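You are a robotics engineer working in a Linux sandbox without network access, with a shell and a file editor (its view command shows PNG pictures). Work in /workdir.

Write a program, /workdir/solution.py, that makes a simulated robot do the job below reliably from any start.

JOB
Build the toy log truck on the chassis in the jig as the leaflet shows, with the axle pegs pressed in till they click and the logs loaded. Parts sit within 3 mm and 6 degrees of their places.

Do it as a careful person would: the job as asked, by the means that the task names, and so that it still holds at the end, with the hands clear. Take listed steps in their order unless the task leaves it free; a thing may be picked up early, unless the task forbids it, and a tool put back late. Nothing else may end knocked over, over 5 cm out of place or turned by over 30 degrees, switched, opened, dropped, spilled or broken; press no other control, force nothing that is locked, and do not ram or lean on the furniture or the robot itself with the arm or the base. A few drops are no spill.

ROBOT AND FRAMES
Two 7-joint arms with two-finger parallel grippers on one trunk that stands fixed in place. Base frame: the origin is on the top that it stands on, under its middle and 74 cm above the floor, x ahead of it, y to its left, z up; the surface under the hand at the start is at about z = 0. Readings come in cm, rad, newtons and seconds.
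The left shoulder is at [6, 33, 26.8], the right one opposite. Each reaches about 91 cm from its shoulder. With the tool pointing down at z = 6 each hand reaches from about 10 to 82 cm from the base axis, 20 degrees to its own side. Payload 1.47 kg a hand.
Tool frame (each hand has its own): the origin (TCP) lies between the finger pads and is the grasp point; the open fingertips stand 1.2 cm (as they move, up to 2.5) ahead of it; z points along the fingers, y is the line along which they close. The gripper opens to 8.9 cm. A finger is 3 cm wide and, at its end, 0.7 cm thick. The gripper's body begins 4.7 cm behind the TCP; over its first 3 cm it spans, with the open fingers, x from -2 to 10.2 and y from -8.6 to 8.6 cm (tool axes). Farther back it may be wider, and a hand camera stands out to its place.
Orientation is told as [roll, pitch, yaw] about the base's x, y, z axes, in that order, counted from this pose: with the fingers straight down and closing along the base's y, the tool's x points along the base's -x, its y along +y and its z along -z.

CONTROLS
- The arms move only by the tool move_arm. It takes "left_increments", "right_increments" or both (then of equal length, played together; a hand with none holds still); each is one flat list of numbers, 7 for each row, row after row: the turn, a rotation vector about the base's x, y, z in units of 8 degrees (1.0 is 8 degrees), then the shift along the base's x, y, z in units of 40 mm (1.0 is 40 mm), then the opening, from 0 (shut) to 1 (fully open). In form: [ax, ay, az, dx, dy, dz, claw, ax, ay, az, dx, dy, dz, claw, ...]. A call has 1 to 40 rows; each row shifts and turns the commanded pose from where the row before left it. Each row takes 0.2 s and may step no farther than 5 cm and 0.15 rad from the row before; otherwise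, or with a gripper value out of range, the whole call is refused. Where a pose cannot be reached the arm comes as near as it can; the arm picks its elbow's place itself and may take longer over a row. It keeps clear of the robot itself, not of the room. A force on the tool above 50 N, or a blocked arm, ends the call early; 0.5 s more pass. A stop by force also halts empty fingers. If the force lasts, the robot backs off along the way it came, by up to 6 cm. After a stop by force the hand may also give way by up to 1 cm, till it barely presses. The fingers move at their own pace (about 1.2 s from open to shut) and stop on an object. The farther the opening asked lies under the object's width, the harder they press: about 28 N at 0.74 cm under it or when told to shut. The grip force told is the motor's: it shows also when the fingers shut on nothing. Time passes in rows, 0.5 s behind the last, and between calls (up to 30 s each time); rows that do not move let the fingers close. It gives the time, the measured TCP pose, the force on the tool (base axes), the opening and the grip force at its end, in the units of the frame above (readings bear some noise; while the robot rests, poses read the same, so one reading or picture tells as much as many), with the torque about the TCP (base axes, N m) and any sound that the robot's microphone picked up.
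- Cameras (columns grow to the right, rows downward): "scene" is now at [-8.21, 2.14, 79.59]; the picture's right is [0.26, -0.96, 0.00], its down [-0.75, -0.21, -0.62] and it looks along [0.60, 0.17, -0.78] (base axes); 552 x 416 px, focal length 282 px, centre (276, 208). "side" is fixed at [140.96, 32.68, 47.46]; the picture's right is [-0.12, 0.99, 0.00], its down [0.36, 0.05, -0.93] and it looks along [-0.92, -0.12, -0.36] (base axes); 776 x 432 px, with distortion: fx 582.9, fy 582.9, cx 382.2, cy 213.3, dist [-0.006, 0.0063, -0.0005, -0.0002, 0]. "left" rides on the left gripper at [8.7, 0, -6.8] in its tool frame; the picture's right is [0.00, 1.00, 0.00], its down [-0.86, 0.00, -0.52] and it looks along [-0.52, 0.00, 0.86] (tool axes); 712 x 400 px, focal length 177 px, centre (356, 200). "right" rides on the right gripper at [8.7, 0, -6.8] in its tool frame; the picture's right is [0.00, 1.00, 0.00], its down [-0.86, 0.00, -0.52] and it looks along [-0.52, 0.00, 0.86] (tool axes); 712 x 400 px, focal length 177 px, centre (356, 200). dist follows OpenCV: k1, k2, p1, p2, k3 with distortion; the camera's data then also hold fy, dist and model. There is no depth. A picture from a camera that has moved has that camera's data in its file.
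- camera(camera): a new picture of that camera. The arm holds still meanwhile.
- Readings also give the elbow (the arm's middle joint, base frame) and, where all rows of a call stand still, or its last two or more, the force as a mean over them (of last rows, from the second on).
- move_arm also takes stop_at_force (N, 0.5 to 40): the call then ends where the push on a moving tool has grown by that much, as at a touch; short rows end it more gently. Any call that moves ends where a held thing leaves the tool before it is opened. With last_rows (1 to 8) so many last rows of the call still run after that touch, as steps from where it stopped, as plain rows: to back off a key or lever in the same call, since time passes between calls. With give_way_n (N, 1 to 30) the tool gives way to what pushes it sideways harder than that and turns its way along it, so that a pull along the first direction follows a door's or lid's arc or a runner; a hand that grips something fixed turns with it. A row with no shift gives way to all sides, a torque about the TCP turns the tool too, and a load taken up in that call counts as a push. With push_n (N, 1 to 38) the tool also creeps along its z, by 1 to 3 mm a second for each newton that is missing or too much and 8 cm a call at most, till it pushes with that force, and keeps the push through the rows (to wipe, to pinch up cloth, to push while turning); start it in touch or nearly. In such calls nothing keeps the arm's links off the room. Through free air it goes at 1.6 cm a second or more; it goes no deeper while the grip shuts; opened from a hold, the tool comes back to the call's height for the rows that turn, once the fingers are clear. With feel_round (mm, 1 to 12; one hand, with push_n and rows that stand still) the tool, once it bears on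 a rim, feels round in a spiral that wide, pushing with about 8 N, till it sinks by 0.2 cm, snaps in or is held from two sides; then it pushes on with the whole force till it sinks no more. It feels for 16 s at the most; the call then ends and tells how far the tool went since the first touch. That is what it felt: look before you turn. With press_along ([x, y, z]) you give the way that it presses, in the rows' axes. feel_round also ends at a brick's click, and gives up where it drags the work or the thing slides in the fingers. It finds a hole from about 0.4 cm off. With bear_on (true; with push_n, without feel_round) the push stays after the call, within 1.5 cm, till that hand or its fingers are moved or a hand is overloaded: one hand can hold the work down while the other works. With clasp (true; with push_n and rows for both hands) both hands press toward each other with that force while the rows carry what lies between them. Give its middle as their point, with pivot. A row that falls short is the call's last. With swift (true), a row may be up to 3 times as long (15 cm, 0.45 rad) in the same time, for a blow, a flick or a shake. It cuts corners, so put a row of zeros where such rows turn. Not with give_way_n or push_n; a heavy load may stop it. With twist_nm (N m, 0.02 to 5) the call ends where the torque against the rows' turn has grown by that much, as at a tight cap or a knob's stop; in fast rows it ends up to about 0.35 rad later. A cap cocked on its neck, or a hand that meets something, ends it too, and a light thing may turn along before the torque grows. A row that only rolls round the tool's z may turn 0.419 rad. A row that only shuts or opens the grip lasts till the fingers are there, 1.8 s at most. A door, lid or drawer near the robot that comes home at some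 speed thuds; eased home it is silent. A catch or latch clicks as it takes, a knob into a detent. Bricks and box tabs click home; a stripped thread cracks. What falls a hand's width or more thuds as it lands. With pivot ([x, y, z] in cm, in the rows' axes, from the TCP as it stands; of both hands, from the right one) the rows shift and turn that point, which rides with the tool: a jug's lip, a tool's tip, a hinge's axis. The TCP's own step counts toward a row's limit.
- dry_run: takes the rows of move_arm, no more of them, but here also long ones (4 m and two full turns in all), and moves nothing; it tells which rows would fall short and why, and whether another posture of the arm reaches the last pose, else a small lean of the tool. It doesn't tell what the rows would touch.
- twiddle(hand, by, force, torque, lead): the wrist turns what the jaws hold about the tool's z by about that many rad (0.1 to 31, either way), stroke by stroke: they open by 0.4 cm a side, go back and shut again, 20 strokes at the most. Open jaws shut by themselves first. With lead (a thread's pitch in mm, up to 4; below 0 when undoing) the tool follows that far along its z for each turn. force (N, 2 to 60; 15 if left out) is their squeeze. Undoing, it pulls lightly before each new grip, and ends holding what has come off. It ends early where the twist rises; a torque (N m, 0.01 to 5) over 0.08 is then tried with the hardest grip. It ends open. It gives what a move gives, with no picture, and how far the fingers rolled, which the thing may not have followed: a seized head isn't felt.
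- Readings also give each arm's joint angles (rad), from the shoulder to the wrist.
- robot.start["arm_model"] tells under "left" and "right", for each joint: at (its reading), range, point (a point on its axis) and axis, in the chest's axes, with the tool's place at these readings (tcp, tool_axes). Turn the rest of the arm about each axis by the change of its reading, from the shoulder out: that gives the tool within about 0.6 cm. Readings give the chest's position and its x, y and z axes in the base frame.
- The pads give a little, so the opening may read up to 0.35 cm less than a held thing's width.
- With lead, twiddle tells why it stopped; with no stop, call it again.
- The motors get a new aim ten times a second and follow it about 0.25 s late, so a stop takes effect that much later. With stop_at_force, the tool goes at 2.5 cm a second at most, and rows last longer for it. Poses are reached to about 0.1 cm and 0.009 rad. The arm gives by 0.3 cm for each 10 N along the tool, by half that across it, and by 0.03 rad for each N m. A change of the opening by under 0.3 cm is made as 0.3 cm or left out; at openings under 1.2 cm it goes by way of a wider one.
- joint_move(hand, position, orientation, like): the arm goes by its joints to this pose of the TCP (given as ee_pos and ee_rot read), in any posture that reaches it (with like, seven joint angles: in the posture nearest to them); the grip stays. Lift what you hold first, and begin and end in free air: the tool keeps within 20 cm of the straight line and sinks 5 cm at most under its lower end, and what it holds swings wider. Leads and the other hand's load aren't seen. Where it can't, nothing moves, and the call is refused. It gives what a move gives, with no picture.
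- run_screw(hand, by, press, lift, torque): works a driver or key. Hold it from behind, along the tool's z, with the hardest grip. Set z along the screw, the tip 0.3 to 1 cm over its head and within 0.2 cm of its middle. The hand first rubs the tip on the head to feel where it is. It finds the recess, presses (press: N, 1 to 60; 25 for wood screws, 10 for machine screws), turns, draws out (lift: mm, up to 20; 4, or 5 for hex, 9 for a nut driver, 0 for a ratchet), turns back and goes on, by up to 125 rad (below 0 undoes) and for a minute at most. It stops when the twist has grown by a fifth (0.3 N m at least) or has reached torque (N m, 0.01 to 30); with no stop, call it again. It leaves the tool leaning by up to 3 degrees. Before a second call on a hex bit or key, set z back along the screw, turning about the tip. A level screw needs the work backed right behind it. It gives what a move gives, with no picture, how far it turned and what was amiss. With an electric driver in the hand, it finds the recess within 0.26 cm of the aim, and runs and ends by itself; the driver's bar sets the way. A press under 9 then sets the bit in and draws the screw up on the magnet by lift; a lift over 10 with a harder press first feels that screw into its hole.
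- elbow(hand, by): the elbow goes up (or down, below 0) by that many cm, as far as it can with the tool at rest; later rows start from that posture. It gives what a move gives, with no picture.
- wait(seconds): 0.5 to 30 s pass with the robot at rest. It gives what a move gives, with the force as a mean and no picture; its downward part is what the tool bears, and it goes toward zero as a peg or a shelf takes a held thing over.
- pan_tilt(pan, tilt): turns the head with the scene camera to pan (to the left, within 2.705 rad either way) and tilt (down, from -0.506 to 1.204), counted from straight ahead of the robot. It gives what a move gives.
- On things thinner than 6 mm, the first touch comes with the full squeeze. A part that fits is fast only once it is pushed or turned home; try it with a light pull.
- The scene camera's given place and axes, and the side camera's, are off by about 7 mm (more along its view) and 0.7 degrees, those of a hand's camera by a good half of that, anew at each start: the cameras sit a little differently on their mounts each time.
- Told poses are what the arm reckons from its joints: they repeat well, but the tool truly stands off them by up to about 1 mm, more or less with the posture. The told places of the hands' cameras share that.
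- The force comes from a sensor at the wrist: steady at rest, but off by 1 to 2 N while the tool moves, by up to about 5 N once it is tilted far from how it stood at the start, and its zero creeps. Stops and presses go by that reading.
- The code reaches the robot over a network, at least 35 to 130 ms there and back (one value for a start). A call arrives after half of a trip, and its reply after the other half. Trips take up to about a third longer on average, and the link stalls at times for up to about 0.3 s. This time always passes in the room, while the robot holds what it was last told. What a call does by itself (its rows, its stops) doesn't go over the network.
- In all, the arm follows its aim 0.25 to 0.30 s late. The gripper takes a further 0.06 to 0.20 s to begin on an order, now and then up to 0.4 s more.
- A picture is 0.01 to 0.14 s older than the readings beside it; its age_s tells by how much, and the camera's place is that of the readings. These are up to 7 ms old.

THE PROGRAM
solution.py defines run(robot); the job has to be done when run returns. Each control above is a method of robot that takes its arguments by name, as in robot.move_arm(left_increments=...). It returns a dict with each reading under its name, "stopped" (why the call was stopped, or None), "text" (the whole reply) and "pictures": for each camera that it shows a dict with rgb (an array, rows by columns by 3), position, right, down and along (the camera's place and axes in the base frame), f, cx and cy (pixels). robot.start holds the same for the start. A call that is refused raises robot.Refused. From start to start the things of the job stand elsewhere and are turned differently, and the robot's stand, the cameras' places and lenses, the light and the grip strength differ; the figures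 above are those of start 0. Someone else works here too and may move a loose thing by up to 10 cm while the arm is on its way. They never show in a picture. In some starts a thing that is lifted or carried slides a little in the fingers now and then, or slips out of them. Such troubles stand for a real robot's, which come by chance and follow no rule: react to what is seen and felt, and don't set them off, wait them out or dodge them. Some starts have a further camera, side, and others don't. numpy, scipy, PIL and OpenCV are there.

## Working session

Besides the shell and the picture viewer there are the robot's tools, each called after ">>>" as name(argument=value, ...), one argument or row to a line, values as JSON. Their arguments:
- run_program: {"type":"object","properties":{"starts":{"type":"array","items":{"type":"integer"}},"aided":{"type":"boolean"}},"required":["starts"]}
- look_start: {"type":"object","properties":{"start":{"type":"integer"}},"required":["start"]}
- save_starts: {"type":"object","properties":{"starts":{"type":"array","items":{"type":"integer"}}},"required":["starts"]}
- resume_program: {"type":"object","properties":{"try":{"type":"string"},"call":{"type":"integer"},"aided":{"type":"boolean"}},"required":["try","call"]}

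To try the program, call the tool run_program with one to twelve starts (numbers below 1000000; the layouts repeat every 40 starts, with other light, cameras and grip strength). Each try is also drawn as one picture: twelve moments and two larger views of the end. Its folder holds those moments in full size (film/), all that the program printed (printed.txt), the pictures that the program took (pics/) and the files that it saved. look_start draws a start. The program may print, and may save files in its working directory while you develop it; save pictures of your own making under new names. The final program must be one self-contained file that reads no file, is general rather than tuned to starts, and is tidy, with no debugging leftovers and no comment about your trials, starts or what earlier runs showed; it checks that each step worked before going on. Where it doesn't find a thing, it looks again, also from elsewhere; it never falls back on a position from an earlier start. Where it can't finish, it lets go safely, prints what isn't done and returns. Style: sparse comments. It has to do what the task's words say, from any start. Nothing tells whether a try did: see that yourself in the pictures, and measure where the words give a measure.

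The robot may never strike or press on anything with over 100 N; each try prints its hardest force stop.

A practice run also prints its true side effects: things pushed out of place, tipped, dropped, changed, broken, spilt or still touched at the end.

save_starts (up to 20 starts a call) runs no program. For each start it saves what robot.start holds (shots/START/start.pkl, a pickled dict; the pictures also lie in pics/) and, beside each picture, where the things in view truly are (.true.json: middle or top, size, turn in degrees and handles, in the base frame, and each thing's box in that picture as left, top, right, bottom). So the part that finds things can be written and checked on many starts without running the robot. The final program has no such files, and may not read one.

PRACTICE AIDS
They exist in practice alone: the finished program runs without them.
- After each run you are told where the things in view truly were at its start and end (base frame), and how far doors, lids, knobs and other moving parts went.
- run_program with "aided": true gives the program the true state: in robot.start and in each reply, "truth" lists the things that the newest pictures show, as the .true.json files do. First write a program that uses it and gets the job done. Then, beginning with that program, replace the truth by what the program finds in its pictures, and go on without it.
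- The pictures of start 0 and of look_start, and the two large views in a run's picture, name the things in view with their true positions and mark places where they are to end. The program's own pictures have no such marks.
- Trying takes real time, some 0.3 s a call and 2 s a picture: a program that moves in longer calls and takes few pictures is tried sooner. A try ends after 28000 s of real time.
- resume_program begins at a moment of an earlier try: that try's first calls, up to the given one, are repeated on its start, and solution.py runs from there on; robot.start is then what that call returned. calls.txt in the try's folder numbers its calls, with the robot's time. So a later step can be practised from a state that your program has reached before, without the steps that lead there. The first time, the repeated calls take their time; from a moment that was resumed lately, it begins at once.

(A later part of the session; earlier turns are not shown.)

```bash
cd /workdir; cat dev/g_cell.py; cat dev/z_debug.py; cat mk.sh
```

```text
# ---------------------------------------------------------------- the bench as the robot knows it

# The leaflet stands behind the board.
BEHIND = box('table', (-45, -22), (-24, 24), (0, 24))
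# Places (TCP, heading, lean) from which the hand camera takes in the board.
OVERVIEW = [((2, 4, 27), -90, 25), ((3, 0, 17), -15, 25), ((2, -4, 15), -80, -12),
            ((4, 2, 16), -165, 0), ((0, -12, 18), -90, 35)]
ELSEWHERE = [(12, -28), (-10, -32), (16, 0), (10, 30), (-12, 34), (0, -50), (0, 50)]


class Part:
    def __init__(self, kind, T):
        self.kind, self.pose = kind, T
        self.step, self.lost_at, self.locked, self.searches = None, None, False, 0

    @property
    def middle(self):
        return apply(self.pose, skin(self.kind)[2])

    @property
    def astray(self):
        """Whether it lies neither in a holder nor on the truck."""
        return self.pose is not None and self.step is None and not in_holder(self.kind, self.pose)

    def lose(self):
        if self.pose is not None:
            self.lost_at, self.pose, self.step = self.middle, None, None


class Cell:
    """The arm, its camera, and where the jig and the parts are."""

    def __init__(self, robot):
        self.robot = robot
        self.arm = Arm(robot, 'left')
        self.parts = [Part(kind, T) for kind, places in HOLDERS.items() for T in places] + [Part('cab', None)]
        self.jig, self.surveyed = np.eye(4), False
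        self.load, self.held, self.pinch, self.width, self.askew = None, None, None, 0.0, 0.0

    def part_solids(self, without=None):
        return [s for p in self.parts if p.pose is not None and p is not without and p is not self.load
                for s in placed(SHAPES[p.kind], p.pose)]

    def taken(self, kind, T):
        return any(p.kind == kind and p.pose is not None and near(kind, p.pose, T, 1, 20) for p in self.parts)

    def obstacles(self, without=None):
        return JIG + BEHIND + self.part_solids(without)

    def scenery(self, view, without=None):
        """All that a view should show besides the jig and one part."""
        solids = self.part_solids(without) + placed(gripper(view.width), view.tool)
        if self.load and self.load is not without:
            solids += placed(SHAPES[self.load.kind], view.tool @ self.held)
        return solids

    def snap(self):
        view = View(self.robot.camera(camera=self.arm.hand)['pictures'][self.arm.hand])
        view.told, view.width = self.arm.told, self.arm.width
        return self.locate_view(view, self.jig)

    def locate_view(self, view, jig):
        view.tool = inv(jig) @ view.told
        view.eye = view.tool @ self.arm.camera
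        return view

    def fit_jig(self, view, prior, reaches):
        return fit(LANDMARKS, np.eye(4), [(view, FITTINGS + self.scenery(view))], prior, reaches, spacing=3.5)

    def look(self):
        """Takes a picture and trims the arm's frame by what it shows of the jig."""
        view = self.snap()
        error, view.support = self.fit_jig(view, belief(0.04, 0.07), (2, 1.5))
        self.arm.frame = self.jig @ error
        return self.locate_view(view, self.arm.frame)

    def see(self, part, T, views, prior, reaches=(4, 2, 1.5)):
        scenes = [(view, JIG + self.scenery(view, part)) for view in views]
        return fit(SHAPES[part.kind], T, scenes, prior, reaches, 1.5, part.kind == 'log' and T[2, 3] > DECK)

    def calibrate(self, views):
        """Finds the jig's pose and the camera's seat on the hand from several views."""
        arm, seat = self.arm, self.arm.camera
        self.surveyed = False
        for reaches in ((8, 4, 2), (2, 1.5)):
            sights = []
            for view in views:
                error, view.support = self.fit_jig(self.locate_view(view, self.jig), belief(1, 2), reaches)
                if view.support > 0.3:
                    sights.append((view.told, inv(view.eye) @ error))
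            if len(sights) < 3:
                raise Setback('the jig does not look as it should')

            def misfit(x):
                jig, camera = nudged(self.jig, x[:6]), nudged(seat, x[6:])
                errors = [offset(told @ camera @ seen, jig) / np.repeat([0.03, 0.002], 3) for told, seen in sights]
                return np.concatenate(errors + [x[6:] / np.repeat([0.6, 0.012], 3)])
            best = least_squares(misfit, np.zeros(12), loss='soft_l1', f_scale=2.0, x_scale='jac')
            self.note('misfit', None, None, None, np.median(np.abs(best.fun)), None)
            if np.median(np.abs(best.fun)) > 3:
                raise Setback('the views of the jig disagree')
            self.jig, arm.camera = nudged(self.jig, best.x[:6]), nudged(seat, best.x[6:])
        arm.frame, self.surveyed = self.jig, True
        return [self.locate_view(view, self.jig) for view in views]

    def park_other_arm(self):
        other = Arm(self.robot, 'right')
        up = shifted(other.pose, Z * max(36 - other.pose[2, 3], 0))
        other.move([up, pose([*other.shoulder[:2] + (26, -14), 40], up[:3, :3])])

    def survey(self, pictures):
        """Finds the jig, roughly in the given pictures and then from close by."""
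        arm = self.arm
        match, rough = rough_jig([View(picture) for picture in pictures])
        self.note('rough', None, rough, np.eye(4), match, None)
        if match < 0.35:
            raise Setback('the board is not in sight')
        self.jig = arm.frame = rough
        place, heading, lean = OVERVIEW[0]
        arm.swing(pose(place + 6 * Z, hand_axes(heading, lean)))
        self.travel(pose(place, hand_axes(heading, lean)))
        error, support = self.fit_jig(self.snap(), belief(2, 3), (14, 8, 4, 2))
        if support < 0.3:
            raise Setback('the jig does not look as it should')
        self.jig = arm.frame = self.jig @ error
        return self.overview()

    def overview(self):
        """Views of the whole board. They fix the jig's pose, at first and again if it has slid."""
        views = []
        for place, heading, lean in OVERVIEW:
            self.travel(pose(place, hand_axes(heading, lean)))
            views.append(self.look())
        return views if self.surveyed and np.median([view.support for view in views]) > 0.7 else self.calibrate(views)

    def look_at(self, place):
        """Views of a place from three sides, as far as the arm can get there."""
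        arm, views, room = self.arm, [], Room(self.obstacles())
        arm.opening = FULL_WIDTH
        x, y, _ = place - apply(inv(arm.frame), arm.shoulder)
        heading = np.degrees(np.arctan2(y, x))
        turns = [hand_axes(heading, lean) for lean in (0, 20, 35, 50)]
        eyes = [place * (1, 1, 0) + about(Z, heading + side) @ (radius, 0, height)
                for side in range(0, 360, 30) for radius in (6, 11, 17) for height in (20, 26, 34)]
        tools = np.array([pose(eye - turn @ arm.camera[:3, 3], turn) for eye in eyes for turn in turns])
        cameras = tools @ arm.camera
        sights = place - cameras[:, :3, 3]
        right, down, ahead = (sights[:, None] @ cameras[:, :3, :3])[:, 0].T
        costs = awkwardness(arm, tools) / 3 + (norm(sights, axis=1) / 22) ** 2 + (right / ahead) ** 2
        costs[(down > 0.15 * ahead) | (down < -0.8 * ahead) | (arm.strain(tools)[0] > 0.96)] = np.inf
        while len(views) < 3 and np.isfinite(costs.min()):
            best = costs.argmin()
            costs[best] = np.inf
            if room.spare(hand_points(FULL_WIDTH), [shifted(tools[best], -3 * Z)], 0) >= 0:
                self.travel(tools[best])
                views.append(self.look())
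                costs += 4 * np.exp(-(angle(sights, sights[best]) / 25) ** 2)
        return views

    def evidence(self, part, views):
        return [Evidence(view, JIG + self.scenery(view, part), part.kind) for view in views]

    def recognise(self, part, place, views, evidence):
        """The best supported pose of a part near a place."""
        kind, room = part.kind, Room(JIG + self.part_solids(part))
        seats = HOLDERS.get(kind, []) + [goal for own, goal in STEPS if own == kind]
        guesses = [T for T in seats if norm(T[:2, 3] - place[:2]) < 4 and not self.taken(kind, T)]
        guesses += likely_poses(evidence, kind, place, room)[:40 if kind == 'cab' else 8]
        best, most = None, 0.0
        for T in guesses:
            T, support = self.see(part, T, views, belief(1, 15), (10, 8, 5, 3, 1.5) if kind == 'cab' else (5, 3, 1.5))
            support *= np.clip(cover(evidence, kind, T[None])[0] / 0.12, 0, 1)
            seated = any(near(kind, T, seat, 3.6 if kind == 'peg' else 1.2, 25) for seat in seats)
            support *= not self.taken(kind, T) and (seated or abs(room.gaps(apply(T, part_points(kind))).min()) < 0.7)
            if support > most:
                best, most = T, support
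            if most > 0.8:
                break
        return best, most

    def search(self, part, views, xs, ys):
        """Takes a closer look at whatever resembles the part in some views."""
        evidence = self.evidence(part, views)
        places = likely_places(evidence, part.kind, xs, ys, 3) if views else []
        leads = sorted(((*self.recognise(part, place, views, evidence), place) for place in places), key=lambda f: -f[1])
        for T, support, place in leads:
            place = apply(T, skin(part.kind)[2]) if support > 0.5 else place
            close = self.look_at(place)
            if len(close) > 1:
                T, support = self.recognise(part, place, close, self.evidence(part, close))
                self.note('found', part, T, np.eye(4), support, close[0])
                if support > 0.62:
                    part.pose = T
                    return True
        return False

    def find(self, part, views):
        if part.lost_at is not None:
            x, y, _ = part.lost_at
            if self.search(part, self.look_at(part.lost_at), (max(x - 9, -22), x + 9), (y - 9, y + 9)):
                return True
        if self.search(part, views, (-22, 26), (-42, 42)):
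            return True
        for x, y in ELSEWHERE:
            if self.search(part, self.look_at(np.array([x, y, 2.0])), (x - 20, x + 20), (y - 20, y + 20)):
                return True
        part.searches += 1
        return False

    def is_there(self, part, views):
        """Whether the part is where it is thought to be, by these views or else by closer ones."""
        return part.locked or self.bear_out(part, views) or self.bear_out(part, self.look_at(part.middle) or views)

    def bear_out(self, part, views):
        """Whether the views agree with the part's pose, as far as they can show it."""
        solids = placed(SHAPES[part.kind], part.pose)
        if sum(len(Edges(view, solids, JIG + self.scenery(view, part), 1).weight) for view in views) < 15:
            return True
        seen, support = self.see(part, part.pose, views, belief(0.15, 1 if part.kind == 'log' else 3), (3, 2, 1.5))
        self.note('stock' if len(views) > 1 else 'done', part, seen, part.pose, support, views[0])
        return support > 0.45 and near(part.kind, seen, part.pose, PLAY[part.kind], 6)

    def holding(self):
        return self.arm.squeeze > 5 and -0.45 < self.arm.width - self.width < 0.45 + self.askew

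    def check_grip(self):
        if self.load and not self.holding():
            part, self.load = self.load, None
            part.pose = self.arm.pose @ self.held
            part.lose()
            raise Setback(f'the {part.kind} slipped out of the fingers')

    def go(self, path, pace=4.0, touch=None):
        """Follows the poses; only with `touch` may the move end early, which it then tells."""
        through = self.arm.move(path, pace, touch)
        self.check_grip()
        if not through and not touch:
            raise Setback('the hand met something')
        return through

    def travel(self, target, rise=None):
        """Goes up, across and down to a pose, high enough to stay clear of everything."""
        arm = self.arm
        start = arm.target if rise is None else shifted(arm.target, rise)
        room = Room(self.obstacles() + box('table', (-99, 99), (-99, 99), (0, 7)))
        groups = [(points, need + 1.0) for width in {round(arm.width, 1), round(max(arm.width, arm.opening), 1)}
                  for points, need in hand_points(width)]
        if self.load:
            groups.insert(0, (apply(self.held, part_points(self.load.kind)), 0.8))
        for height in max(start[2, 3], target[2, 3]) + np.arange(0, 25, 1.5):
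            a, b = (shifted(T, Z * (height - T[2, 3])) for T in (start, target))
            across = arm.between(a, b)
            halves = [nudged(p, offset(q, p) / 2) for p, q in zip([a] + across, across)]
            if room.spare(groups, across[:-1] + halves, 0.0) >= 0:
                break
        self.go([start, a] + across, 2.6 if self.load else 4.0)
        if arm.crooked(1.4 if self.load else 0.7):
            self.straighten()
        if arm.target[2, 3] > target[2, 3] + 0.01:
            self.go([shifted(target, Z * min(arm.target[2, 3] - target[2, 3], 0.5)), target])

    def straighten(self):
        """Brings the elbow back up, since it wanders as the hand goes to and fro."""
        arm = self.arm
        above = shifted(arm.target, Z * np.clip(27 - arm.target[2, 3], 0, 5))
        if arm.strain(above)[0] < 0.95:
            self.go([above])
            with contextlib.suppress(self.robot.Refused):
                arm.swing(above)
            self.check_grip()

    def note(self, *args):
        pass


import pickle, time, traceback, os
np.set_printoptions(precision=2, suppress=True, linewidth=200)
class Logger:
    def __init__(s, robot):
        s.robot=robot; s.start=robot.start; s.Refused=robot.Refused; s.n=-1;s.f=open('log.pkl','wb');s.add(('start',{},s.pack(robot.start))); s.truth=robot.start.get('truth'); s.t=0
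        s.out=open('notes.txt','w')
    def pack(s,r):
        r=dict(r)
        if r.get('pictures'): r['pictures']={k:{**v,'rgb':cv2.imencode('.png',np.array(v['rgb']))[1]} for k,v in r['pictures'].items()}
        return r
    def say(s,*a): print(f'[{s.n} {s.t:.0f}s]',*a,file=s.out,flush=True)
    def __getattr__(s,name):
        def call(**k):
            try: r=getattr(s.robot,name)(**k)
            except s.Refused as e:
                s.add((name,k,{'refused':str(e)})); s.say('REFUSED',name,e); raise
            s.add((name,k,s.pack(r))); s.t=r.get('t',s.t)
            if r.get('truth'): s.truth=r['truth']
            if name!='camera':
                extra=[l for l in r['text'].split('\n') if l and not l.startswith(('left_','right_','chest','head pan','t:','left joints','stopped in row'))]
                extra=[l for l in extra if not l.startswith(('stops so far','right joints'))]
                if extra: s.say('TEXT',name,*extra)
                if r.get('stopped') and 'as much as was asked' not in r['stopped']: s.say('STOP',r['stopped'])
            return r
        return call
    def add(s,e): s.n+=1;pickle.dump(e,s.f);s.f.flush()
class Debug(Job):
    def note(s,tag,part,T,ref,value,view):
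        r=s.robot;a=s.arm
        if T is None: return r.say(tag,f'{value:.2f}')
        d=offset(T,ref)
        if r.truth and part and view is not None:
            m=apply(T,skin(part.kind)[2]);own=[(apply(inv(s.jig),t['centre'])-m,t['tilt'],t['yaw']) for t in r.truth if part.kind in t['name'].replace('log truck','') and 'centre' in t]
            if own: e,tilt,yaw=min(own,key=lambda o:norm(o[0]));tag+=f' <{e[0]:.2f} {e[1]:.2f} {e[2]:.2f} t{tilt:.0f} y{yaw-45:.0f}>'
        r.say(tag,part.kind if part else '-',d[:3],np.degrees(d[3:]).round(1),f'{value:.2f}',*(['F',a.force.round(1),'w',a.width] if view is None else ['jig',offset(inv(s.jig)@a.frame,np.eye(4))[:3],f'{view.support:.2f}']))
    def take(s,part,plan):
        start,grip,width=part.pose,plan.approach,plan.width;T=start@grip;st,bd,tw=s.arm.strain(T);pt=apply(inv(grip),plan.pinch)
        s.robot.say('TAKE',part.kind,start[:3,3],f'px {pt[0]:.2f} depth {finger_reach(width)-pt[2]:.2f} head {np.degrees(np.arctan2(T[1,0],T[0,0])):.0f} lean {np.degrees(np.arcsin(T[2,0])):.0f} roll {np.degrees(np.arcsin(T[2,1])):.0f} st {st:.2f} bend {bd:.2f} tw {np.degrees(tw):.0f} cost {plan.cost:.1f} w {width} room {plan.room}')
        super().take(part,plan)
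    def calibrate(s,views):
        ok=super().calibrate(views)
        s.robot.say('JIG',s.jig[:3,3].round(2).tolist(),np.degrees(rotvec(s.jig)),'cam',s.arm.camera[:3,3],np.array([v.support for v in views]))
        return ok
    def overview(s):
        v=super().overview();s.robot.say('OVERVIEW',np.array([x.support for x in v]));return v
def run(robot):
    r=Logger(robot); t0=time.time()
    try:
        job=Debug(r)
        job.build()
        job.finish()
        r.say('END',job.missing(),job.jig[:3,3].round(2).tolist(),np.degrees(rotvec(job.jig)))
    except Exception: r.say(traceback.format_exc());print(traceback.format_exc()[-200:])
    finally:
        import resource;r.say('real',round(time.time()-t0),'MB',resource.getrusage(0).ru_maxrss//1000)
#!/bin/sh
cd /workdir; cat dev/[a-h]_*.py dev/${1:-z_debug}.py > solution.py; python3 -c "import ast;ast.parse(open('/workdir/solution.py').read())"
```

```bash
cd /workdir; cat dev/c_vision.py dev/d_find.py
```

```text
# ---------------------------------------------------------------- seeing

def tone(rgb):
    """Log colour in which light and shade count for less than hue."""
    r, g, b = np.moveaxis(np.log(np.maximum(rgb, 0) + 10.0), -1, 0)
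    return np.stack([(r + g + b) / 4, r - b, 1.5 * (g - (r + b) / 2)], -1)


class View:
    def __init__(self, picture):
        axes = np.column_stack([picture['right'], picture['down'], picture['along']])
        self.eye = pose(picture['position'], Rotation.from_matrix(axes).as_matrix())
        self.rgb = np.ascontiguousarray(picture['rgb'], np.float32)
        self.f = np.array([picture['f'], picture.get('fy', picture['f'])], float)
        self.centre = np.array([picture['cx'], picture['cy']], float) - 0.5
        self.size = np.array(self.rgb.shape[1::-1])

    def project(self, points):
        local = (points - self.eye[:3, 3]) @ self.eye[:3, :3]
        depth = local[..., 2]
        return local[..., :2] / np.maximum(depth, 0.1)[..., None] * self.f + self.centre, depth

    def rays(self, pixels):
        flat = (pixels - self.centre) / self.f
        return np.concatenate([flat, np.ones_like(flat[..., :1])], -1) @ self.eye[:3, :3].T

    def shows(self, pixels, depth, margin=2):
        return (depth > 1) & (pixels > margin).all(-1) & (pixels < self.size - 1 - margin).all(-1)

    def sample(self, pixels, image=None):
        pixels = pixels.astype(np.float32)
        return cv2.remap(self.rgb if image is None else image, pixels[..., 0], pixels[..., 1],
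                         cv2.INTER_LINEAR, borderMode=cv2.BORDER_REPLICATE)


def hit_box(o, d, size):
    d = np.where(np.abs(d) < 1e-9, 1e-9, d)
    near, far = -o / d - size / np.abs(d), -o / d + size / np.abs(d)
    t = near.max(1)
    return np.where((t < far.min(1)) & (t > 0), t, np.inf), -np.eye(3)[near.argmax(1)] * np.sign(d)


def hit_cone(o, d, size):
    r0, r1, half = size
    slope = (r1 - r0) / (2 * half)
    r = (r0 + r1) / 2 + slope * o[2]
    a = d[:, 0] ** 2 + d[:, 1] ** 2 - (slope * d[:, 2]) ** 2
    b = d[:, :2] @ o[:2] - r * slope * d[:, 2]
    root = b * b - a * (o[:2] @ o[:2] - r * r)
    t = (-b - np.sqrt(np.abs(root))) / np.where(np.abs(a) < 1e-12, 1e-12, a)
    p = o + t[:, None] * d
    t = np.where((root > 0) & (np.abs(p[:, 2]) <= half) & (t > 0), t, np.inf)
    normal = unit(np.column_stack([unit(p[:, :2]), np.full(len(p), -slope)]))
    if abs(o[2]) > half:
        end = np.sign(o[2])
        cap = (end * half - o[2]) / np.where(np.abs(d[:, 2]) < 1e-9, 1e-9, d[:, 2])
        on = (cap > 0) & (norm(o[:2] + cap[:, None] * d[:, :2], axis=1) <= (r1 if end > 0 else r0))
        t[on], normal[on] = cap[on], end * Z
    return t, normal


def cast(solids, origin, rays):
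    """Depth, paint and surface normal of the first thing that each ray meets."""
    depth = np.where(rays[:, 2] < -1e-3, -origin[2] / np.minimum(rays[:, 2], -1e-3), 1e4)
    paint, normal = (origin[0] + depth * rays[:, 0] > BENCH_EDGE).astype(int), np.tile(Z, (len(rays), 1))
    ways = unit(rays)
    for round_, T, size, own in solids:
        to = T[:3, 3] - origin
        near = np.flatnonzero(to @ to - (ways @ to) ** 2 < size @ size)
        if len(near):
            t, n = (hit_cone if round_ else hit_box)(-to @ T[:3, :3], rays[near] @ T[:3, :3], size)
            first = t < depth[near]
            near = near[first]
            depth[near], paint[near], normal[near] = t[first], own, n[first] @ T[:3, :3].T
    return depth, paint, normal


def looks(paint, normal):
    return np.array(list(PAINT.values()), float)[paint] * (0.68 + 0.32 * normal[:, 2:])


def outlines(solids, view, spacing):
    """Points and tangents along the edges and silhouettes of some solids."""
    points, tangents = [], []
    for round_, T, size, _ in solids:
        eye = (view.eye[:3, 3] - T[:3, 3]) @ T[:3, :3]
        step = spacing * max(norm(eye), 8.0) / view.f[0]
        lines, own, ways = [], [], []
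        if round_:
            r0, r1, half = size
            for r, z in ((r0, -half), (r1, half))[int(half < 0.02):]:
                a = np.linspace(0, 2 * np.pi, max(10, int(2 * np.pi * r / step)), endpoint=False)
                own.append(np.column_stack([r * np.cos(a), r * np.sin(a), np.full(len(a), z)]))
                ways.append(np.column_stack([-np.sin(a), np.cos(a), 0 * a]))
            ratio = ((r0 + r1) / 2 + (r1 - r0) / (2 * half) * eye[2]) / max(norm(eye[:2]), 1e-6)
            if abs(ratio) < 1 and half > 0.02:
                for a in np.arctan2(eye[1], eye[0]) + np.arccos(ratio) * np.array(SIDES):
                    out = np.array([np.cos(a), np.sin(a), 0])
                    lines.append((r0 * out - half * Z, r1 * out + half * Z))
        else:
            for k, a, b in itertools.product(range(3), SIDES, SIDES):
                corner = np.roll([1.0, a, b], k) * size
                if (eye * np.sign(corner) > size)[np.arange(3) != k].any():
                    lines.append((corner - 2 * size[k] * np.eye(3)[k], corner))
        for a, b in lines:
            n = max(1, int(norm(b - a) / step))
            own.append(a + np.outer((np.arange(n) + 0.5) / n, b - a))
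            ways.append(np.tile(unit(b - a), (n, 1)))
        if own:
            points.append(apply(T, np.vstack(own)))
            tangents.append(np.vstack(ways) @ T[:3, :3].T)
    return np.vstack(points), np.vstack(tangents)


class Edges:
    """The edges of `solids` that a view should show, and where its picture has them.

    Of a `shaded` thing only the outline counts.
    """

    def __init__(self, view, solids, others, reach, spacing=2.5, shaded=False):
        points, tangents = outlines(solids, view, spacing)
        pixels, depth = view.project(points)
        way = view.project(points + 0.01 * tangents)[0] - pixels
        keep = view.shows(pixels, depth) & (norm(way, axis=1) * depth > 0.002 * view.f[0])
        points, pixels, depth = points[keep], pixels[keep], depth[keep]
        across = unit(way[keep])[:, ::-1] * (1, -1)
        rays = view.rays(np.vstack([pixels + s * across for s in (-1.3, 1.3, -0.1, 0.1, -3.0, 3.0)]))
        far, paint, normal = (a.reshape(6, len(points), *a.shape[1:])
                              for a in cast(solids + others, view.eye[:3, 3], rays))
        near, wide, close = (tone(looks(paint[k + 1], normal[k + 1])) - tone(looks(paint[k], normal[k]))
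                             for k in (0, 4, 2))
        keep = (norm(near, axis=1) > 0.13) & (far[2:4].min(0) > depth - 0.15)
        keep &= ((unit(near) * unit(close)).sum(1) > 0.7) & (norm(close, axis=1) > 0.5 * norm(near, axis=1))
        keep &= (paint < PAINTS.index('finger')).all(0)
        contrasts = [near]
        if shaded:
            keep &= paint[0] != paint[1]
            light = np.where(far[:2] < far[1::-1], 0.25, 1.0)[..., None]
            contrasts.append(tone(light[1] * looks(paint[1], normal[1])) - tone(light[0] * looks(paint[0], normal[0])))
        self.view, self.points, self.pixels, self.across = view, points[keep], pixels[keep], across[keep]
        self.shift = self.weight = np.zeros(0)
        if keep.any():
            self.search(np.array(contrasts)[:, keep, None], reach)
            self.weight *= np.where((unit(near) * unit(wide)).sum(1)[keep] > 0.7, 1.0, 0.4)

    def search(self, contrasts, reach):
        steps = np.arange(-2 * reach - 6, 2 * reach + 7) / 2
        line = self.pixels[:, None] + steps[:, None] * self.across[:, None]
        side = self.across[:, None, ::-1] * (0.8, -0.8)
        colour = sum(self.view.sample(line + s * side) for s in (-1, 0, 1)) / 3
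        tones = tone(colour)
        rise = tones[:, 4:] - tones[:, :-4]
        match = (rise * unit(contrasts)).sum(-1)
        match *= np.clip(match / (norm(rise, axis=-1) + 1e-6), 0, 1)
        match = (match / np.maximum(norm(contrasts, axis=-1), norm(contrasts[0], axis=-1) / 2)).max(0)[:, 4:-4]
        score = np.tanh(match) * np.exp(-0.5 * (steps[6:-6] / (0.9 * reach + 0.5)) ** 2)
        rows, best = np.arange(len(score))[:, None], score.argmax(1)[:, None]
        self.weight = np.clip((match[rows, best][:, 0] - 0.15) / 0.35, 0, 1)
        at = best + 6
        for _ in range(2):
            part = colour[rows, at + np.arange(-4, 5)]
            slope = (np.diff(part, axis=1) * unit(part[:, -2] - part[:, 1])[:, None]).sum(-1)
            slope = np.maximum(slope - 0.3 * slope.max(1, keepdims=True), 0) + 1e-6
            middle = at[:, 0] + slope @ (np.arange(8) - 3.5) / slope.sum(1)
            at = np.clip(np.round(middle).astype(int), 4, len(steps) - 5)[:, None]
        self.shift = steps[0] + middle / 2

    def terms(self, motion, centre):
        """Residuals (px) after moving the points by `motion`, and their slopes by shift and turn."""
        points = apply(motion, self.points)
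        pixels, depth = self.view.project(points)
        residual = self.shift - ((pixels - self.pixels) * self.across).sum(1)
        pull = np.column_stack([self.across * self.view.f, -((pixels - self.view.centre) * self.across).sum(1)])
        pull = pull / np.maximum(depth, 0.1)[:, None] @ self.view.eye[:3, :3].T
        return residual, np.hstack([pull, np.cross(points - centre, pull)])


def belief(shift, turn, axes=np.eye(3)):
    """Information matrix for spreads of shift (cm) and turn (degrees) along some axes."""
    spread = np.r_[np.ones(3) * shift, np.radians(np.ones(3) * turn)]
    both = np.kron(np.eye(2), axes[:3, :3])
    return both @ np.diag(spread ** -2.0) @ both.T


def fit(shape, T, scenes, prior, reaches=(4, 2, 1.5), spacing=2.5, shaded=False, guess=None):
    """Pose of a shape in (view, other solids) pairs, and the share of its edges found there."""
    expected, T = T, T if guess is None else guess
    support = 0.0
    for reach in reaches:
        start = T
        found = [Edges(view, placed(shape, T), others, reach, spacing, shaded) for view, others in scenes]
        weight = np.concatenate([e.weight for e in found])
        if len(weight) < 6:
            return T, 0.0
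        for scale in np.geomspace(reach, max(0.4, reach / 4), 5):
            residual, slopes = map(np.concatenate, zip(*[e.terms(T @ inv(start), T[:3, 3]) for e in found]))
            w = weight / (1 + (residual / scale) ** 2) ** 2 * 1.5 / max(1.0, scale) ** 2
            T = nudged(T, np.linalg.solve(slopes.T * w @ slopes + prior,
                                          slopes.T @ (w * residual) - prior @ offset(T, expected)))
        support = np.mean(np.minimum(1, 2.5 * weight) * np.exp(-(residual / 1.2) ** 4))
    return T, support


def rough_jig(views):
    """The jig's pose in the base frame to a centimetre or two, from the colours on the bench."""
    xs, ys = np.meshgrid(np.arange(-30.0, 140), np.arange(-100.0, 110), indexing='ij')
    total, count = np.zeros(xs.shape), np.zeros(xs.shape)
    for view in views:
        pixels, depth = view.project(np.dstack([xs, ys, np.full(xs.shape, 3.0)]))
        colour = view.sample(pixels, cv2.GaussianBlur(view.rgb, None, 0.8))
        seen = view.shows(pixels, depth) & (colour.max(-1) > 45)
        warmth = tone(colour)[..., 1]
        total += np.clip(warmth - np.median(warmth[seen]), -0.6, 0.6) * seen
        count += seen
    bench = (total / np.maximum(count, 1)).astype(np.float32)
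    plan = np.zeros((91, 91, 2), np.float32)
    for (x0, x1), (y0, y1), warmth in (((-23, 17), (-38, 38), 0), ((-19, 14), (-35, 35), -0.35),
                                       ((-10, 10), (-4, 4), 0.7), ((-12, -2), (25, 31), 0.1),
                                       ((2, 13), (27, 29), 0.2)):
        plan[45 + x0:46 + x1, 45 + y0:46 + y1] = warmth, 1
    best = (-1.0, None)
    for yaw in range(0, 360, 3):
        warmth, mask = cv2.split(cv2.warpAffine(plan, cv2.getRotationMatrix2D((45, 45), yaw, 1), (91, 91)))
        warmth = warmth - mask * warmth.sum() / mask.sum()
        mean, square, match = (cv2.matchTemplate(a, b, cv2.TM_CCORR)
                               for a, b in ((bench, mask), (bench ** 2, mask), (bench, warmth)))
        match /= np.sqrt(np.maximum(square - mean ** 2 / mask.sum(), 0.005 * mask.sum())) * norm(warmth)
        i, j = np.unravel_index(match.argmax(), match.shape)
        if match[i, j] > best[0]:
            best = match[i, j], pose((xs[i + 45, 0], ys[0, j + 45], 0), about(Z, yaw))
    return best



class Evidence:
    """For each pixel of a view, how much more it looks like a kind of part than like what should be there."""

    def __init__(self, view, solids, kind):
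        size, eye = view.size // 2, view.eye[:3, 3]
        rays = view.rays(2 * np.dstack(np.meshgrid(*map(np.arange, size))).reshape(-1, 2) + 0.5)
        depth, paint, normal = cast(solids, eye, rays)
        expected = tone(looks(paint, normal))
        tint = tone(cv2.resize(view.rgb, tuple(size), interpolation=cv2.INTER_AREA)).reshape(-1, 3) - expected
        by_board = (np.abs(eye + depth[:, None] * rays - (-2.5, 0, 0)) < (35, 40, 10)).all(1)
        tints = {name: np.median(tint[own], axis=0) for name in ('table', 'floor', 'board', 'chassis')
                 for own in [by_board & (paint == PAINTS.index(name))] if own.sum() > 200}
        usual = np.median(list(tints.values()) or [np.zeros(3)], axis=0)
        expected += np.array([tints.get(name, usual) for name in PAINTS])[paint]
        depth[paint >= PAINTS.index('finger')] = 0
        expected, depth = (cv2.resize(a.reshape(*size[::-1], -1).astype(np.float32), tuple(view.size),
                                      interpolation=cv2.INTER_NEAREST) for a in (expected, depth))
        tones = tone(view.rgb)

        def unlike(colours):
            light, warmth, green = np.moveaxis(tones - np.array(colours, np.float32), -1, 0)
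            return ((light / np.where(light < 0, 0.55, 0.3)) ** 2 + (warmth / 0.13) ** 2 + (green / 0.12) ** 2).min(0)
        behind = unlike([np.roll(expected, by, axis=(0, 1)) for by in ((0, 0), (0, 2), (0, -2), (2, 0), (-2, 0))])
        own = unlike([[[tone(0.85 * np.array(PAINT[kind])) + usual + (0, warmer, 0)]] for warmer in (-0.08, 0.08, 0.24)])
        self.view, self.depth = view, depth
        self.image = (np.tanh((np.minimum(behind, 9) - own) / 3) * (depth > 0)).astype(np.float32)

    def votes(self, points, image=None):
        """From -1 to 1 for each point, and whether the view can show it."""
        pixels, depth = self.view.project(points)
        shown = self.view.shows(pixels, depth) & (self.view.sample(pixels, self.depth) > depth - 0.4)
        return self.view.sample(pixels, self.image if image is None else image) * shown, shown


def likely_places(evidence, kind, xs, ys, count):
    """Places where the views agree on a blot of the part's colour and size, the best first."""
    step = BULK[kind] / 2 + 0.15
    grid = np.stack(np.meshgrid(np.arange(*xs, step), np.arange(*ys, step), np.arange(BULK[kind], 9, step),
                                indexing='ij'), -1).reshape(len(np.arange(*xs, step)), -1, 3)
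    total, views = 0, 0
    for e in evidence:
        blur = BULK[kind] * e.view.f[0] / e.view.eye[2, 3]
        marks = np.maximum(e.image, 0)
        blots = gaussian_filter(marks, 0.6 * blur) - gaussian_filter(marks, 4 * blur)
        votes, shown = e.votes(grid, blots)
        total, views = total + np.sqrt(np.maximum(votes, 0)), views + shown
    field, grid = (total / (views + 1) - 0.012 * grid[..., 2]).ravel(), grid.reshape(-1, 3)
    places = []
    while len(places) < count and field.max() > 0.22:
        places.append(grid[field.argmax()])
        field[norm(grid - places[-1], axis=1) < 2 + 3 * BULK[kind]] = 0
    return places


@functools.lru_cache(None)
def skin(kind):
    """Points spread evenly over a part, with their normals, and its middle."""
    corners = part_points(kind)
    middle, dice = (corners.min(0) + corners.max(0)) / 2, np.random.default_rng(0)
    shape, radius = placed(SHAPES[kind], pose(1000 * Z - middle)), norm(corners - middle, axis=1).max()
    found = []
    for way in unit(dice.normal(size=(150, 3))):
        rays = unit(dice.uniform(-radius, radius, (60, 3)) - 200 * way)
        depth, paint, normal = cast(shape, 1000 * Z + 200 * way, rays)
        found.append(np.hstack([200 * way + depth[:, None] * rays, normal])[paint == PAINTS.index(kind)])
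    found = dice.permutation(np.vstack(found))[:300]
    return found[:, :3], found[:, 3:], middle


def attitudes(kind):
    if kind == 'cab':
        faces = [np.eye(3)] + [about(axis, a) for axis, a in ((X, 90), (X, -90), (Y, 90), (Y, -90), (X, 180))]
    else:
        faces = [about(Y, tilt) for tilt in (0, 30, 60, 90, 90, 120, 180)]
    return np.array([about(Z, yaw) @ face for face in faces for yaw in range(0, 360, 15)])


def cover(evidence, kind, poses):
    """The mean evidence within a part's outlines, for each of some poses."""
    points, normals, middle = skin(kind)
    turns = poses[:, :3, :3].transpose(0, 2, 1)
    at, facing = poses[:, None, :3, 3] + (points + middle) @ turns, normals @ turns
    return 2 * np.mean([e.votes(at)[0] * np.abs((facing * unit(at - e.view.eye[:3, 3])).sum(-1))
                        for e in evidence], axis=(0, 2))


def likely_poses(evidence, kind, place, room):
    """Resting poses near a place in which a part would explain the most, the best first."""
    points, _, middle = skin(kind)

    def score(poses):
        at = poses[:, None, :3, 3] + points[:100] @ poses[:, :3, :3].transpose(0, 2, 1)
        lowest = room.gaps(at.reshape(-1, 3), 1.5).reshape(len(at), -1).min(1)
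        return cover(evidence, kind, poses @ pose(-middle)) - 0.15 * np.maximum(np.abs(lowest) - 0.15, 0)

    poses, dice = np.array([pose(place, turn) for turn in attitudes(kind)]), np.random.default_rng(0)
    scores = score(poses)
    for round_, spread in enumerate(np.geomspace(1.2, 0.15, 130)):
        if round_ in (35, 70):
            poses, scores = (a[np.argsort(-scores)[:len(a) * 6 // 10]] for a in (poses, scores))
        moved = poses.copy()
        moved[:, :3, 3] += dice.normal(0, 0.8 * spread, (len(poses), 3))
        moved[:, :3, :3] = rot(dice.normal(0, 0.2 * spread * (round_ > 15), (len(poses), 3))) @ poses[:, :3, :3]
        new = score(moved)
        poses[new > scores], scores = moved[new > scores], np.maximum(new, scores)
    found = []
    for T in poses[np.argsort(-scores)[:(scores > 0).sum()]] @ pose(-middle):
        if not any(near(kind, T, other, 0.8, 12) for other in found):
            found.append(T)
    return found
```

```bash
cd /workdir; ./mk.sh; cat tmp/ev.sh; ls runs | tail -20; cat dev/z_drop.py | tail -25; cat tmp/ed.py
```

```text
#!/bin/sh
# events of a batch: tmp/ev.sh 008
for d in /workdir/runs/$1_start*; do echo "== $(basename $d) inserts: $(grep ' insert ' $d/notes.txt | sed 's/.* insert \(.\)[a-z]* .*\] \([-0-9.]*\) F.*/\1\2/' | awk '{v=substr($0,2)+0; if (v>=0.27) printf "%s ",$0}') $(grep real $d/notes.txt | cut -c1-22)"
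grep -E "SLID|SETBACK|STOP|REFUSED|slid|Traceback|Error|TEXT|found|aside" $d/notes.txt | grep -v "heard: snap" | grep -vE "${2:-zzzz}" | sed 's/ jig \[.*//; s/  */ /g; s/(the readings.*//' | cut -c1-130 | awk '{k=$3$4$5$6$7; if (k!=p) print; p=k}' | head -${3:-14}; done
011_start2
011_start20
011_start21
011_start22
011_start23
011_start27
011_start28
011_start30
011_start34
011_start62
012_start10
013_start24
014_start1
014_start12
014_start19
014_start26
014_start33
014_start37
014_start7
014_start9
        return ok
    def overview(s):
        v=super().overview();s.robot.say('OVERVIEW',np.array([x.support for x in v]));return v
class Drops(Debug):
    def __init__(s,r):
        super().__init__(r);s.rng=np.random.default_rng(int(abs(s.arm.told[0,3])*1000));s.drops=set(s.rng.choice(16,4,replace=False).tolist());r.say('DROPS',s.drops)
        play=s.arm.play
        def play2(rows,**o):
            if s.armed and s.load:
                s.armed=False;rows=np.array(rows);k=s.rng.integers(1,max(2,len(rows)-2));rows[k:,6]=min(1,(s.width+1.2)/FULL_WIDTH);rows=rows[:k+3];r.say('DROP',s.load.kind,k)
                ok=play(rows,**o);s.arm.aim=s.arm.told;return ok
            return play(rows,**o)
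        s.armed=False;s.arm.play=play2
    def put(s,*a):
        step=s.missing()[0];s.armed=step in s.drops;s.drops.discard(step);super().put(*a)
def run(robot):
    r=Logger(robot); t0=time.time()
    try:
        job=Drops(r)
        job.build()
        job.finish()
        r.say('END',job.missing(),job.jig[:3,3].round(2).tolist(),np.degrees(rotvec(job.jig)))
    except Exception: r.say(traceback.format_exc());print(traceback.format_exc()[-200:])
    finally:
        import resource;r.say('real',round(time.time()-t0),'MB',resource.getrusage(0).ru_maxrss//1000)
def sub(f,a,b,n=1):
    f='/workdir/dev/'+f;s=open(f).read();assert s.count(a)==n,(f,a,s.count(a));open(f,'w').write(s.replace(a,b))
def swap(f,a,b,new):
    f='/workdir/dev/'+f;s=open(f).read();assert s.count(a)==1,(a,s.count(a));i=s.index(a);j=s.index(b,i) if b else len(s);open(f,'w').write(s[:i]+new+s[j:])
```

```bash
cd /workdir; for r in runs/014*; do echo "== $r"; grep -E "DROP|SETBACK|STOP|found|END" $r/notes.txt | cut -c1-170; done | head -150
```

```text
== runs/014_start1
[0 0s] DROPS {10, 12, 6, 7}
[27 52s] found <-0.04 -0.06 -0.10 t0 y20> cab [-11.24 -35.3    1.46] [ -0.1  -0.1 -70.4] 0.81 jig [0.02 0.01 0.03] 0.74
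[120 153s] SETBACK the wheel does not go in 0.00
[156 215s] found <0.03 0.04 -0.09 t90 y-180> wheel [ -0.14 -11.36   3.95] [-67.3  72.4  72.3] 0.96 jig [ 0.04 -0.01 -0.03] 0.94
[287 378s] DROP peg 3
[288 380s] SETBACK the peg slipped out of the fingers 0.00
[320 435s] found <-0.01 -0.03 -0.15 t83 y12> peg [ 6.02 23.06  2.19] [ 73.3  46.3 -49.5] 0.95 jig [ 0.07 -0.07  0.01] 0.93
[362 502s] DROP peg 1
[363 504s] SETBACK the peg slipped out of the fingers 0.00
[395 558s] found <-0.09 -0.04 -0.08 t90 y-178> peg [11.48 19.22  3.19] [-90.4   5.    6.8] 0.87 jig [ 0.03 -0.03  0.01] 0.75
[481 669s] DROP stake 4
[482 671s] SETBACK the stake slipped out of the fingers 0.00
[512 724s] found <0.03 -0.00 -0.10 t90 y-201> stake [ -5.43 -21.23   2.08] [-37.5  92.1  72. ] 0.95 jig [ 0.02 -0.04 -0.01] 0.96
[574 823s] DROP stake 22
[575 828s] SETBACK the stake slipped out of the fingers 0.00
[609 887s] found <0.02 -0.01 -0.03 t17 y119> stake [-2.73  2.57  6.33] [ -9.2  15.5 -31.5] 0.70 jig [ 0.01  0.   -0.  ] 0.92
[684 1017s] END [] [54.07, 21.58, 0.07] [ 0.05  0.05 44.99]
== runs/014_start12
[0 0s] DROPS {1, 11, 4, 5}
[28 62s] found <-0.01 -0.04 -0.10 t0 y-207> cab [-12.14 -28.96   1.46] [ 0.1  0.3 63.3] 0.83 jig [ 0.01 -0.01 -0.01] 0.82
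[51 94s] DROP wheel 6
[52 96s] SETBACK the wheel slipped out of the fingers 0.00
[84 150s] found <0.02 0.00 -0.06 t90 y0> wheel [ 2.21 13.45  3.92] [ 70.9  66.6 -66.4] 0.97 jig [ 0.02 -0.   -0.01] 0.96
[146 228s] DROP peg 2
[147 229s] SETBACK the peg slipped out of the fingers 0.00
[180 285s] found <0.05 0.03 -0.11 t83 y-12> peg [ 10.91 -25.16   2.18] [ 81.7  33.5 -54.2] 0.92 jig [ 0.03 -0.03 -0.03] 0.90
[242 379s] DROP peg 2
[243 380s] SETBACK the peg slipped out of the fingers 0.00
[277 444s] found <-0.08 0.01 -0.11 t91 y-179> peg [ 6.47 19.33  3.23] [-91.2  -2.6  -1.6] 0.95 jig [ 0.02  0.   -0.03] 0.85
[463 687s] DROP stake 10
[464 690s] SETBACK the stake slipped out of the fingers 0.00
[499 749s] found <0.01 -0.00 -0.09 t90 y-181> stake [ -0.46 -14.6    2.08] [-62.3  79.6  77.6] 0.96 jig [ 0.03  0.03 -0.05] 0.95
[502 756s] SETBACK the stake is not where it was 0.00
[541 818s] found 0.00
[548 842s] found 0.00
[555 851s] found <0.03 0.03 -0.89 t0 y119> stake [-0.96  3.02  9.25] [-155.3  -90.8    0.4] 0.43 jig [ 0.04 -0.02 -0.02] 0.90
[563 862s] found 0.00
[577 885s] found 0.00
[584 895s] found 0.00
[590 904s] found 0.00
[604 928s] found <0.01 -0.09 -0.03 t90 y-181> stake [ -0.38 -11.32   2.2 ] [ 73.6  77.4 -70.2] 0.18 jig [ 0.04  0.01 -0.05] 0.93
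[611 938s] found 0.00
[619 948s] found 0.00
[634 976s] found <0.04 0.02 -0.85 t0 y119> stake [-1.    3.05  9.2 ] [175.2 -40.8   1. ] 0.49 jig [ 0.04  0.01 -0.04] 0.91
[642 989s] found 0.00
[650 1000s] found <0.03 -0.11 -0.04 t90 y-181> stake [ -0.36 -11.3    2.16] [ 69.5  81.3 -77. ] 0.17 jig [ 0.04  0.02 -0.03] 0.93
[668 1030s] found 0.00
[684 1065s] found 0.00
[697 1094s] found 0.00
[705 1111s] found 0.00
[742 1182s] found 0.00
[750 1193s] found <-30.49 -25.66 1.23 t90 y111> cab [25.44 -1.86  4.45] [ 67.2  75.1 -18. ] 0.00 jig [ 0.05  0.01 -0.04] 0.52
[758 1213s] found <-0.00 0.03 -0.09 t90 y111> cab [ -4.09 -27.05   5.25] [89.4 11.4 11.2] 0.91 jig [ 0.03  0.03 -0.07] 0.80
[838 1371s] SETBACK no stake is to be found 0.00
[868 1422s] found <0.04 -0.00 -0.07 t0 y88> stake [ -5.45 -31.04   2.73] [ -0.1   0.  152.8] 0.77 jig [ 0.05 -0.   -0.03] 0.90
[947 1552s] END [] [54.12, 28.6, 0.05] [ 0.02 -0.03 44.93]
== runs/014_start19
[0 0s] DROPS {8, 2, 11, 14}
[28 57s] found <-0.05 -0.06 -0.00 t0 y37> cab [-12.06 -24.71   1.44] [ -0.2  -0.  -53.4] 0.93 jig [-0.   -0.    0.03] 0.91
[65 109s] DROP wheel 7
[66 112s] SETBACK the wheel slipped out of the fingers 0.00
[94 166s] found <0.02 -0.03 0.00 t9 y113> wheel [-5.52  6.53  2.5 ] [ -8.7  -1.9 -27. ] 0.90 jig [-0.02 -0.07  0.03] 0.93
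[323 485s] DROP cab 5
[324 487s] SETBACK the cab slipped out of the fingers 0.00
[358 553s] found <-0.07 -0.01 -0.04 t0 y-100> cab [-14.96  11.4    1.43] [  0.1  -0.4 170.1] 0.95 jig [-0.01  0.01 -0.01] 0.86
[433 654s] DROP stake 7
[434 657s] SETBACK the stake slipped out of the fingers 0.00
[465 714s] found <-0.02 -0.06 0.04 t79 y-215> stake [ -0.16 -21.88   2.01] [-53.3  73.9  91.4] 0.96 jig [ 0.   -0.04  0.01] 0.95
[504 774s] STOP stopped in row 6 (left hand): the held thing left the tool; the commanded pose is now the measured one
[504 774s] SETBACK the log slipped out of the fingers 0.00
[534 837s] found <-0.03 0.01 -0.10 t90 y90> log [-7.1  25.5   2.59] [ 9.2 89.9  9.6] 0.98 jig [-0.01  0.02 -0.02] 0.96
[538 847s] SETBACK the fingers met something at the log 0.00
[572 913s] DROP log 16
[573 918s] SETBACK the log slipped out of the fingers 0.00
[604 978s] found <0.01 -0.07 -0.01 t90 y-93> log [-5.49  6.99  2.52] [ 0.9 90.1 -4. ] 0.94 jig [-0.02 -0.02 -0.01] 0.89
[604 978s] SETBACK there is no way to put the log in 0.00
[618 1022s] SETBACK there is no way to put the log in 0.00
[632 1065s] SETBACK there is no way to put the log in 0.00
[647 1107s] SETBACK there is no way to put the log in 0.00
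[659 1145s] SETBACK there is no way to put the log in 0.00
[660 1161s] END [14, 15] [54.07, 21.58, -0.01] [ 0.06  0.04 44.95]
== runs/014_start26
[0 0s] DROPS {9, 11, 5, 7}
[28 71s] found <-0.13 -0.05 0.09 t0 y53> cab [ 14.54 -32.05   1.42] [ -0.1  -0.3 -36.6] 0.75 jig [ 0.04 -0.02  0.02] 0.80
[151 218s] DROP peg 4
[152 220s] SETBACK the peg slipped out of the fingers 0.00
[183 272s] found <-0.12 -0.13 0.01 t83 y15> peg [  9.07 -17.54   2.2 ] [ 56.2  66.3 -46.2] 0.91 jig [-0.01 -0.01  0.03] 0.86
[257 368s] SETBACK there is no way to put the peg in 0.00
[274 404s] SETBACK there is no way to put the peg in 0.00
[289 438s] SETBACK there is no way to put the peg in 0.00
[304 473s] SETBACK there is no way to put the peg in 0.00
[319 507s] SETBACK there is no way to put the peg in 0.00
[334 541s] SETBACK there is no way to put the peg in 0.00
[335 550s] END [7, 8, 9, 10, 11, 12, 13, 14, 15] [54.11, 21.69, -0.06] [ 0.1   0.03 45.06]
== runs/014_start33
[0 0s] DROPS {3, 12, 6, 7}
[27 58s] found <0.07 -0.04 -0.12 t0 y-139> cab [-16.51 -12.67   1.45] [  0.1   0.1 131.3] 0.88 jig [ 0.05 -0.03 -0.  ] 0.85
[82 128s] DROP wheel 2
[83 130s] SETBACK the wheel slipped out of the fingers 0.00
[114 183s] found <0.10 -0.06 -0.10 t174 y-72> wheel [ -7.55 -14.68   2.44] [-4.5  3.8 61.1] 0.94 jig [ 0.01 -0.03  0.05] 0.88
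[140 239s] SETBACK the hand does not get to the wheel 0.00
[159 277s] SETBACK the hand does not get to the wheel 0.00
[322 497s] DROP peg 5
[323 499s] SETBACK the peg slipped out of the fingers 0.00
[356 556s] found <0.02 -0.06 -0.16 t83 y135> peg [ 3.72 21.62  2.18] [ 64.9  59.5 -55.2] 0.95 jig [ 0.03 -0.08  0.03] 0.91
[406 628s] DROP peg 3
[407 630s] SETBACK the peg slipped out of the fingers 0.00
[439 686s] found <-0.01 -0.01 -0.18 t83 y78> peg [ 6.41 26.56  2.19] [21.  81.8 14.6] 0.87 jig [ 0.05 -0.04  0.01] 0.87
[439 686s] SETBACK there is no way to put the peg in 0.00
[453 718s] SETBACK there is no way to put the peg in 0.00
[467 747s] SETBACK there is no way to put the peg in 0.00
[479 773s] SETBACK there is no way to put the peg in 0.00
[493 803s] SETBACK there is no way to put the peg in 0.00
[494 808s] END [7, 8, 9, 10, 11, 12, 13, 14, 15] [54.07, 28.6, 0.07] [ 0.06  0.1  44.88]
== runs/014_start37
[0 0s] DROPS {8, 10, 3, 15}
[28 69s] found <-0.00 -0.01 -0.03 t20 y10> cab [16.58 -0.57  0.9 ] [-17.   14.2 -78.8] 0.85 jig [-0.    0.01 -0.01] 0.56
[90 148s] DROP wheel 5
[91 151s] SETBACK the wheel slipped out of the fingers 0.00
[124 206s] found <-0.01 -0.05 -0.04 t90 y1> wheel [ -7.66 -14.86   3.96] [ 66.4  73.  -72.3] 0.96 jig [-0.05  0.03 -0.  ] 0.87
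[297 413s] DROP cab 13
[298 417s] SETBACK the cab slipped out of the fingers 0.00
[328 483s] found <0.06 -0.02 0.00 t43 y90> cab [13.28 -1.07  2.65] [ 0.2 42.6 -0.4] 0.87 jig [-0.02  0.03  0.01] 0.55
[374 548s] DROP stake 4
[375 550s] SETBACK the stake slipped out of the fingers 0.00
[407 605s] found <-0.03 -0.05 0.01 t0 y91> stake [ -6.01 -21.84   2.51] [  0.1  -0.1 -65.3] 0.84 jig [-0.11 -0.07  0.01] 0.92
[495 738s] DROP log 7
[496 741s] SETBACK the log slipped out of the fingers 0.00
[533 802s] found <-0.03 -0.01 -0.12 t90 y89> log [ 5.99 24.35  2.59] [ 3.5 89.9  2.7] 0.96 jig [-0.01  0.02  0.  ] 0.90
[560 856s] END [] [54.09, 21.57, 0.01] [ 0.06  0.01 44.98]
== runs/014_start7
[0 0s] DROPS {9, 2, 4, 6}
[27 64s] found <-0.09 -0.02 -0.06 t0 y6> cab [17.62  1.22  0.05] [ -0.1   0.3 -83.7] 0.80 jig [0.01 0.01 0.03] 0.73
[68 120s] DROP wheel 6
[69 123s] SETBACK the wheel slipped out of the fingers 0.00
[101 179s] found <-0.03 -0.03 -0.00 t90 y-180> wheel [-0.76 13.72  3.93] [ 68.2  70.7 -70.2] 0.99 jig [-0.03  0.    0.01] 0.98
[137 232s] DROP peg 7
[138 235s] SETBACK the peg slipped out of the fingers 0.00
[169 289s] found <0.02 -0.02 -0.03 t93 y39> peg [ -0.68 -17.62   2.26] [ 41.8  87.8 -43.5] 0.94 jig [ 0.03 -0.05 -0.01] 0.95
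[253 406s] DROP peg 10
[254 409s] SETBACK the peg slipped out of the fingers 0.00
[288 467s] found <-0.08 -0.03 -0.09 t90 y-172> peg [ 0.01 16.68  2.3 ] [ 67.6  67.3 -57.5] 0.97 jig [-0.02 -0.07  0.03] 0.95
[412 645s] DROP stake 8
[413 648s] SETBACK the stake slipped out of the fingers 0.00
[446 706s] found <-0.01 -0.01 -0.03 t90 y-198> stake [  0.1  -11.51   2.09] [-55.5  79.   57. ] 0.98 jig [0.01 0.   0.  ] 0.96
[596 947s] END [] [54.13, 28.67, -0.01] [ 0.01 -0.07 44.95]
== runs/014_start9
[0 0s] DROPS {8, 2, 3, 4}
[28 54s] found <0.02 0.00 -0.06 t0 y28> cab [ 11.15 -33.21   1.43] [ -0.1  -0.  -62.4] 0.87 jig [-0.   -0.02 -0.  ] 0.82
```

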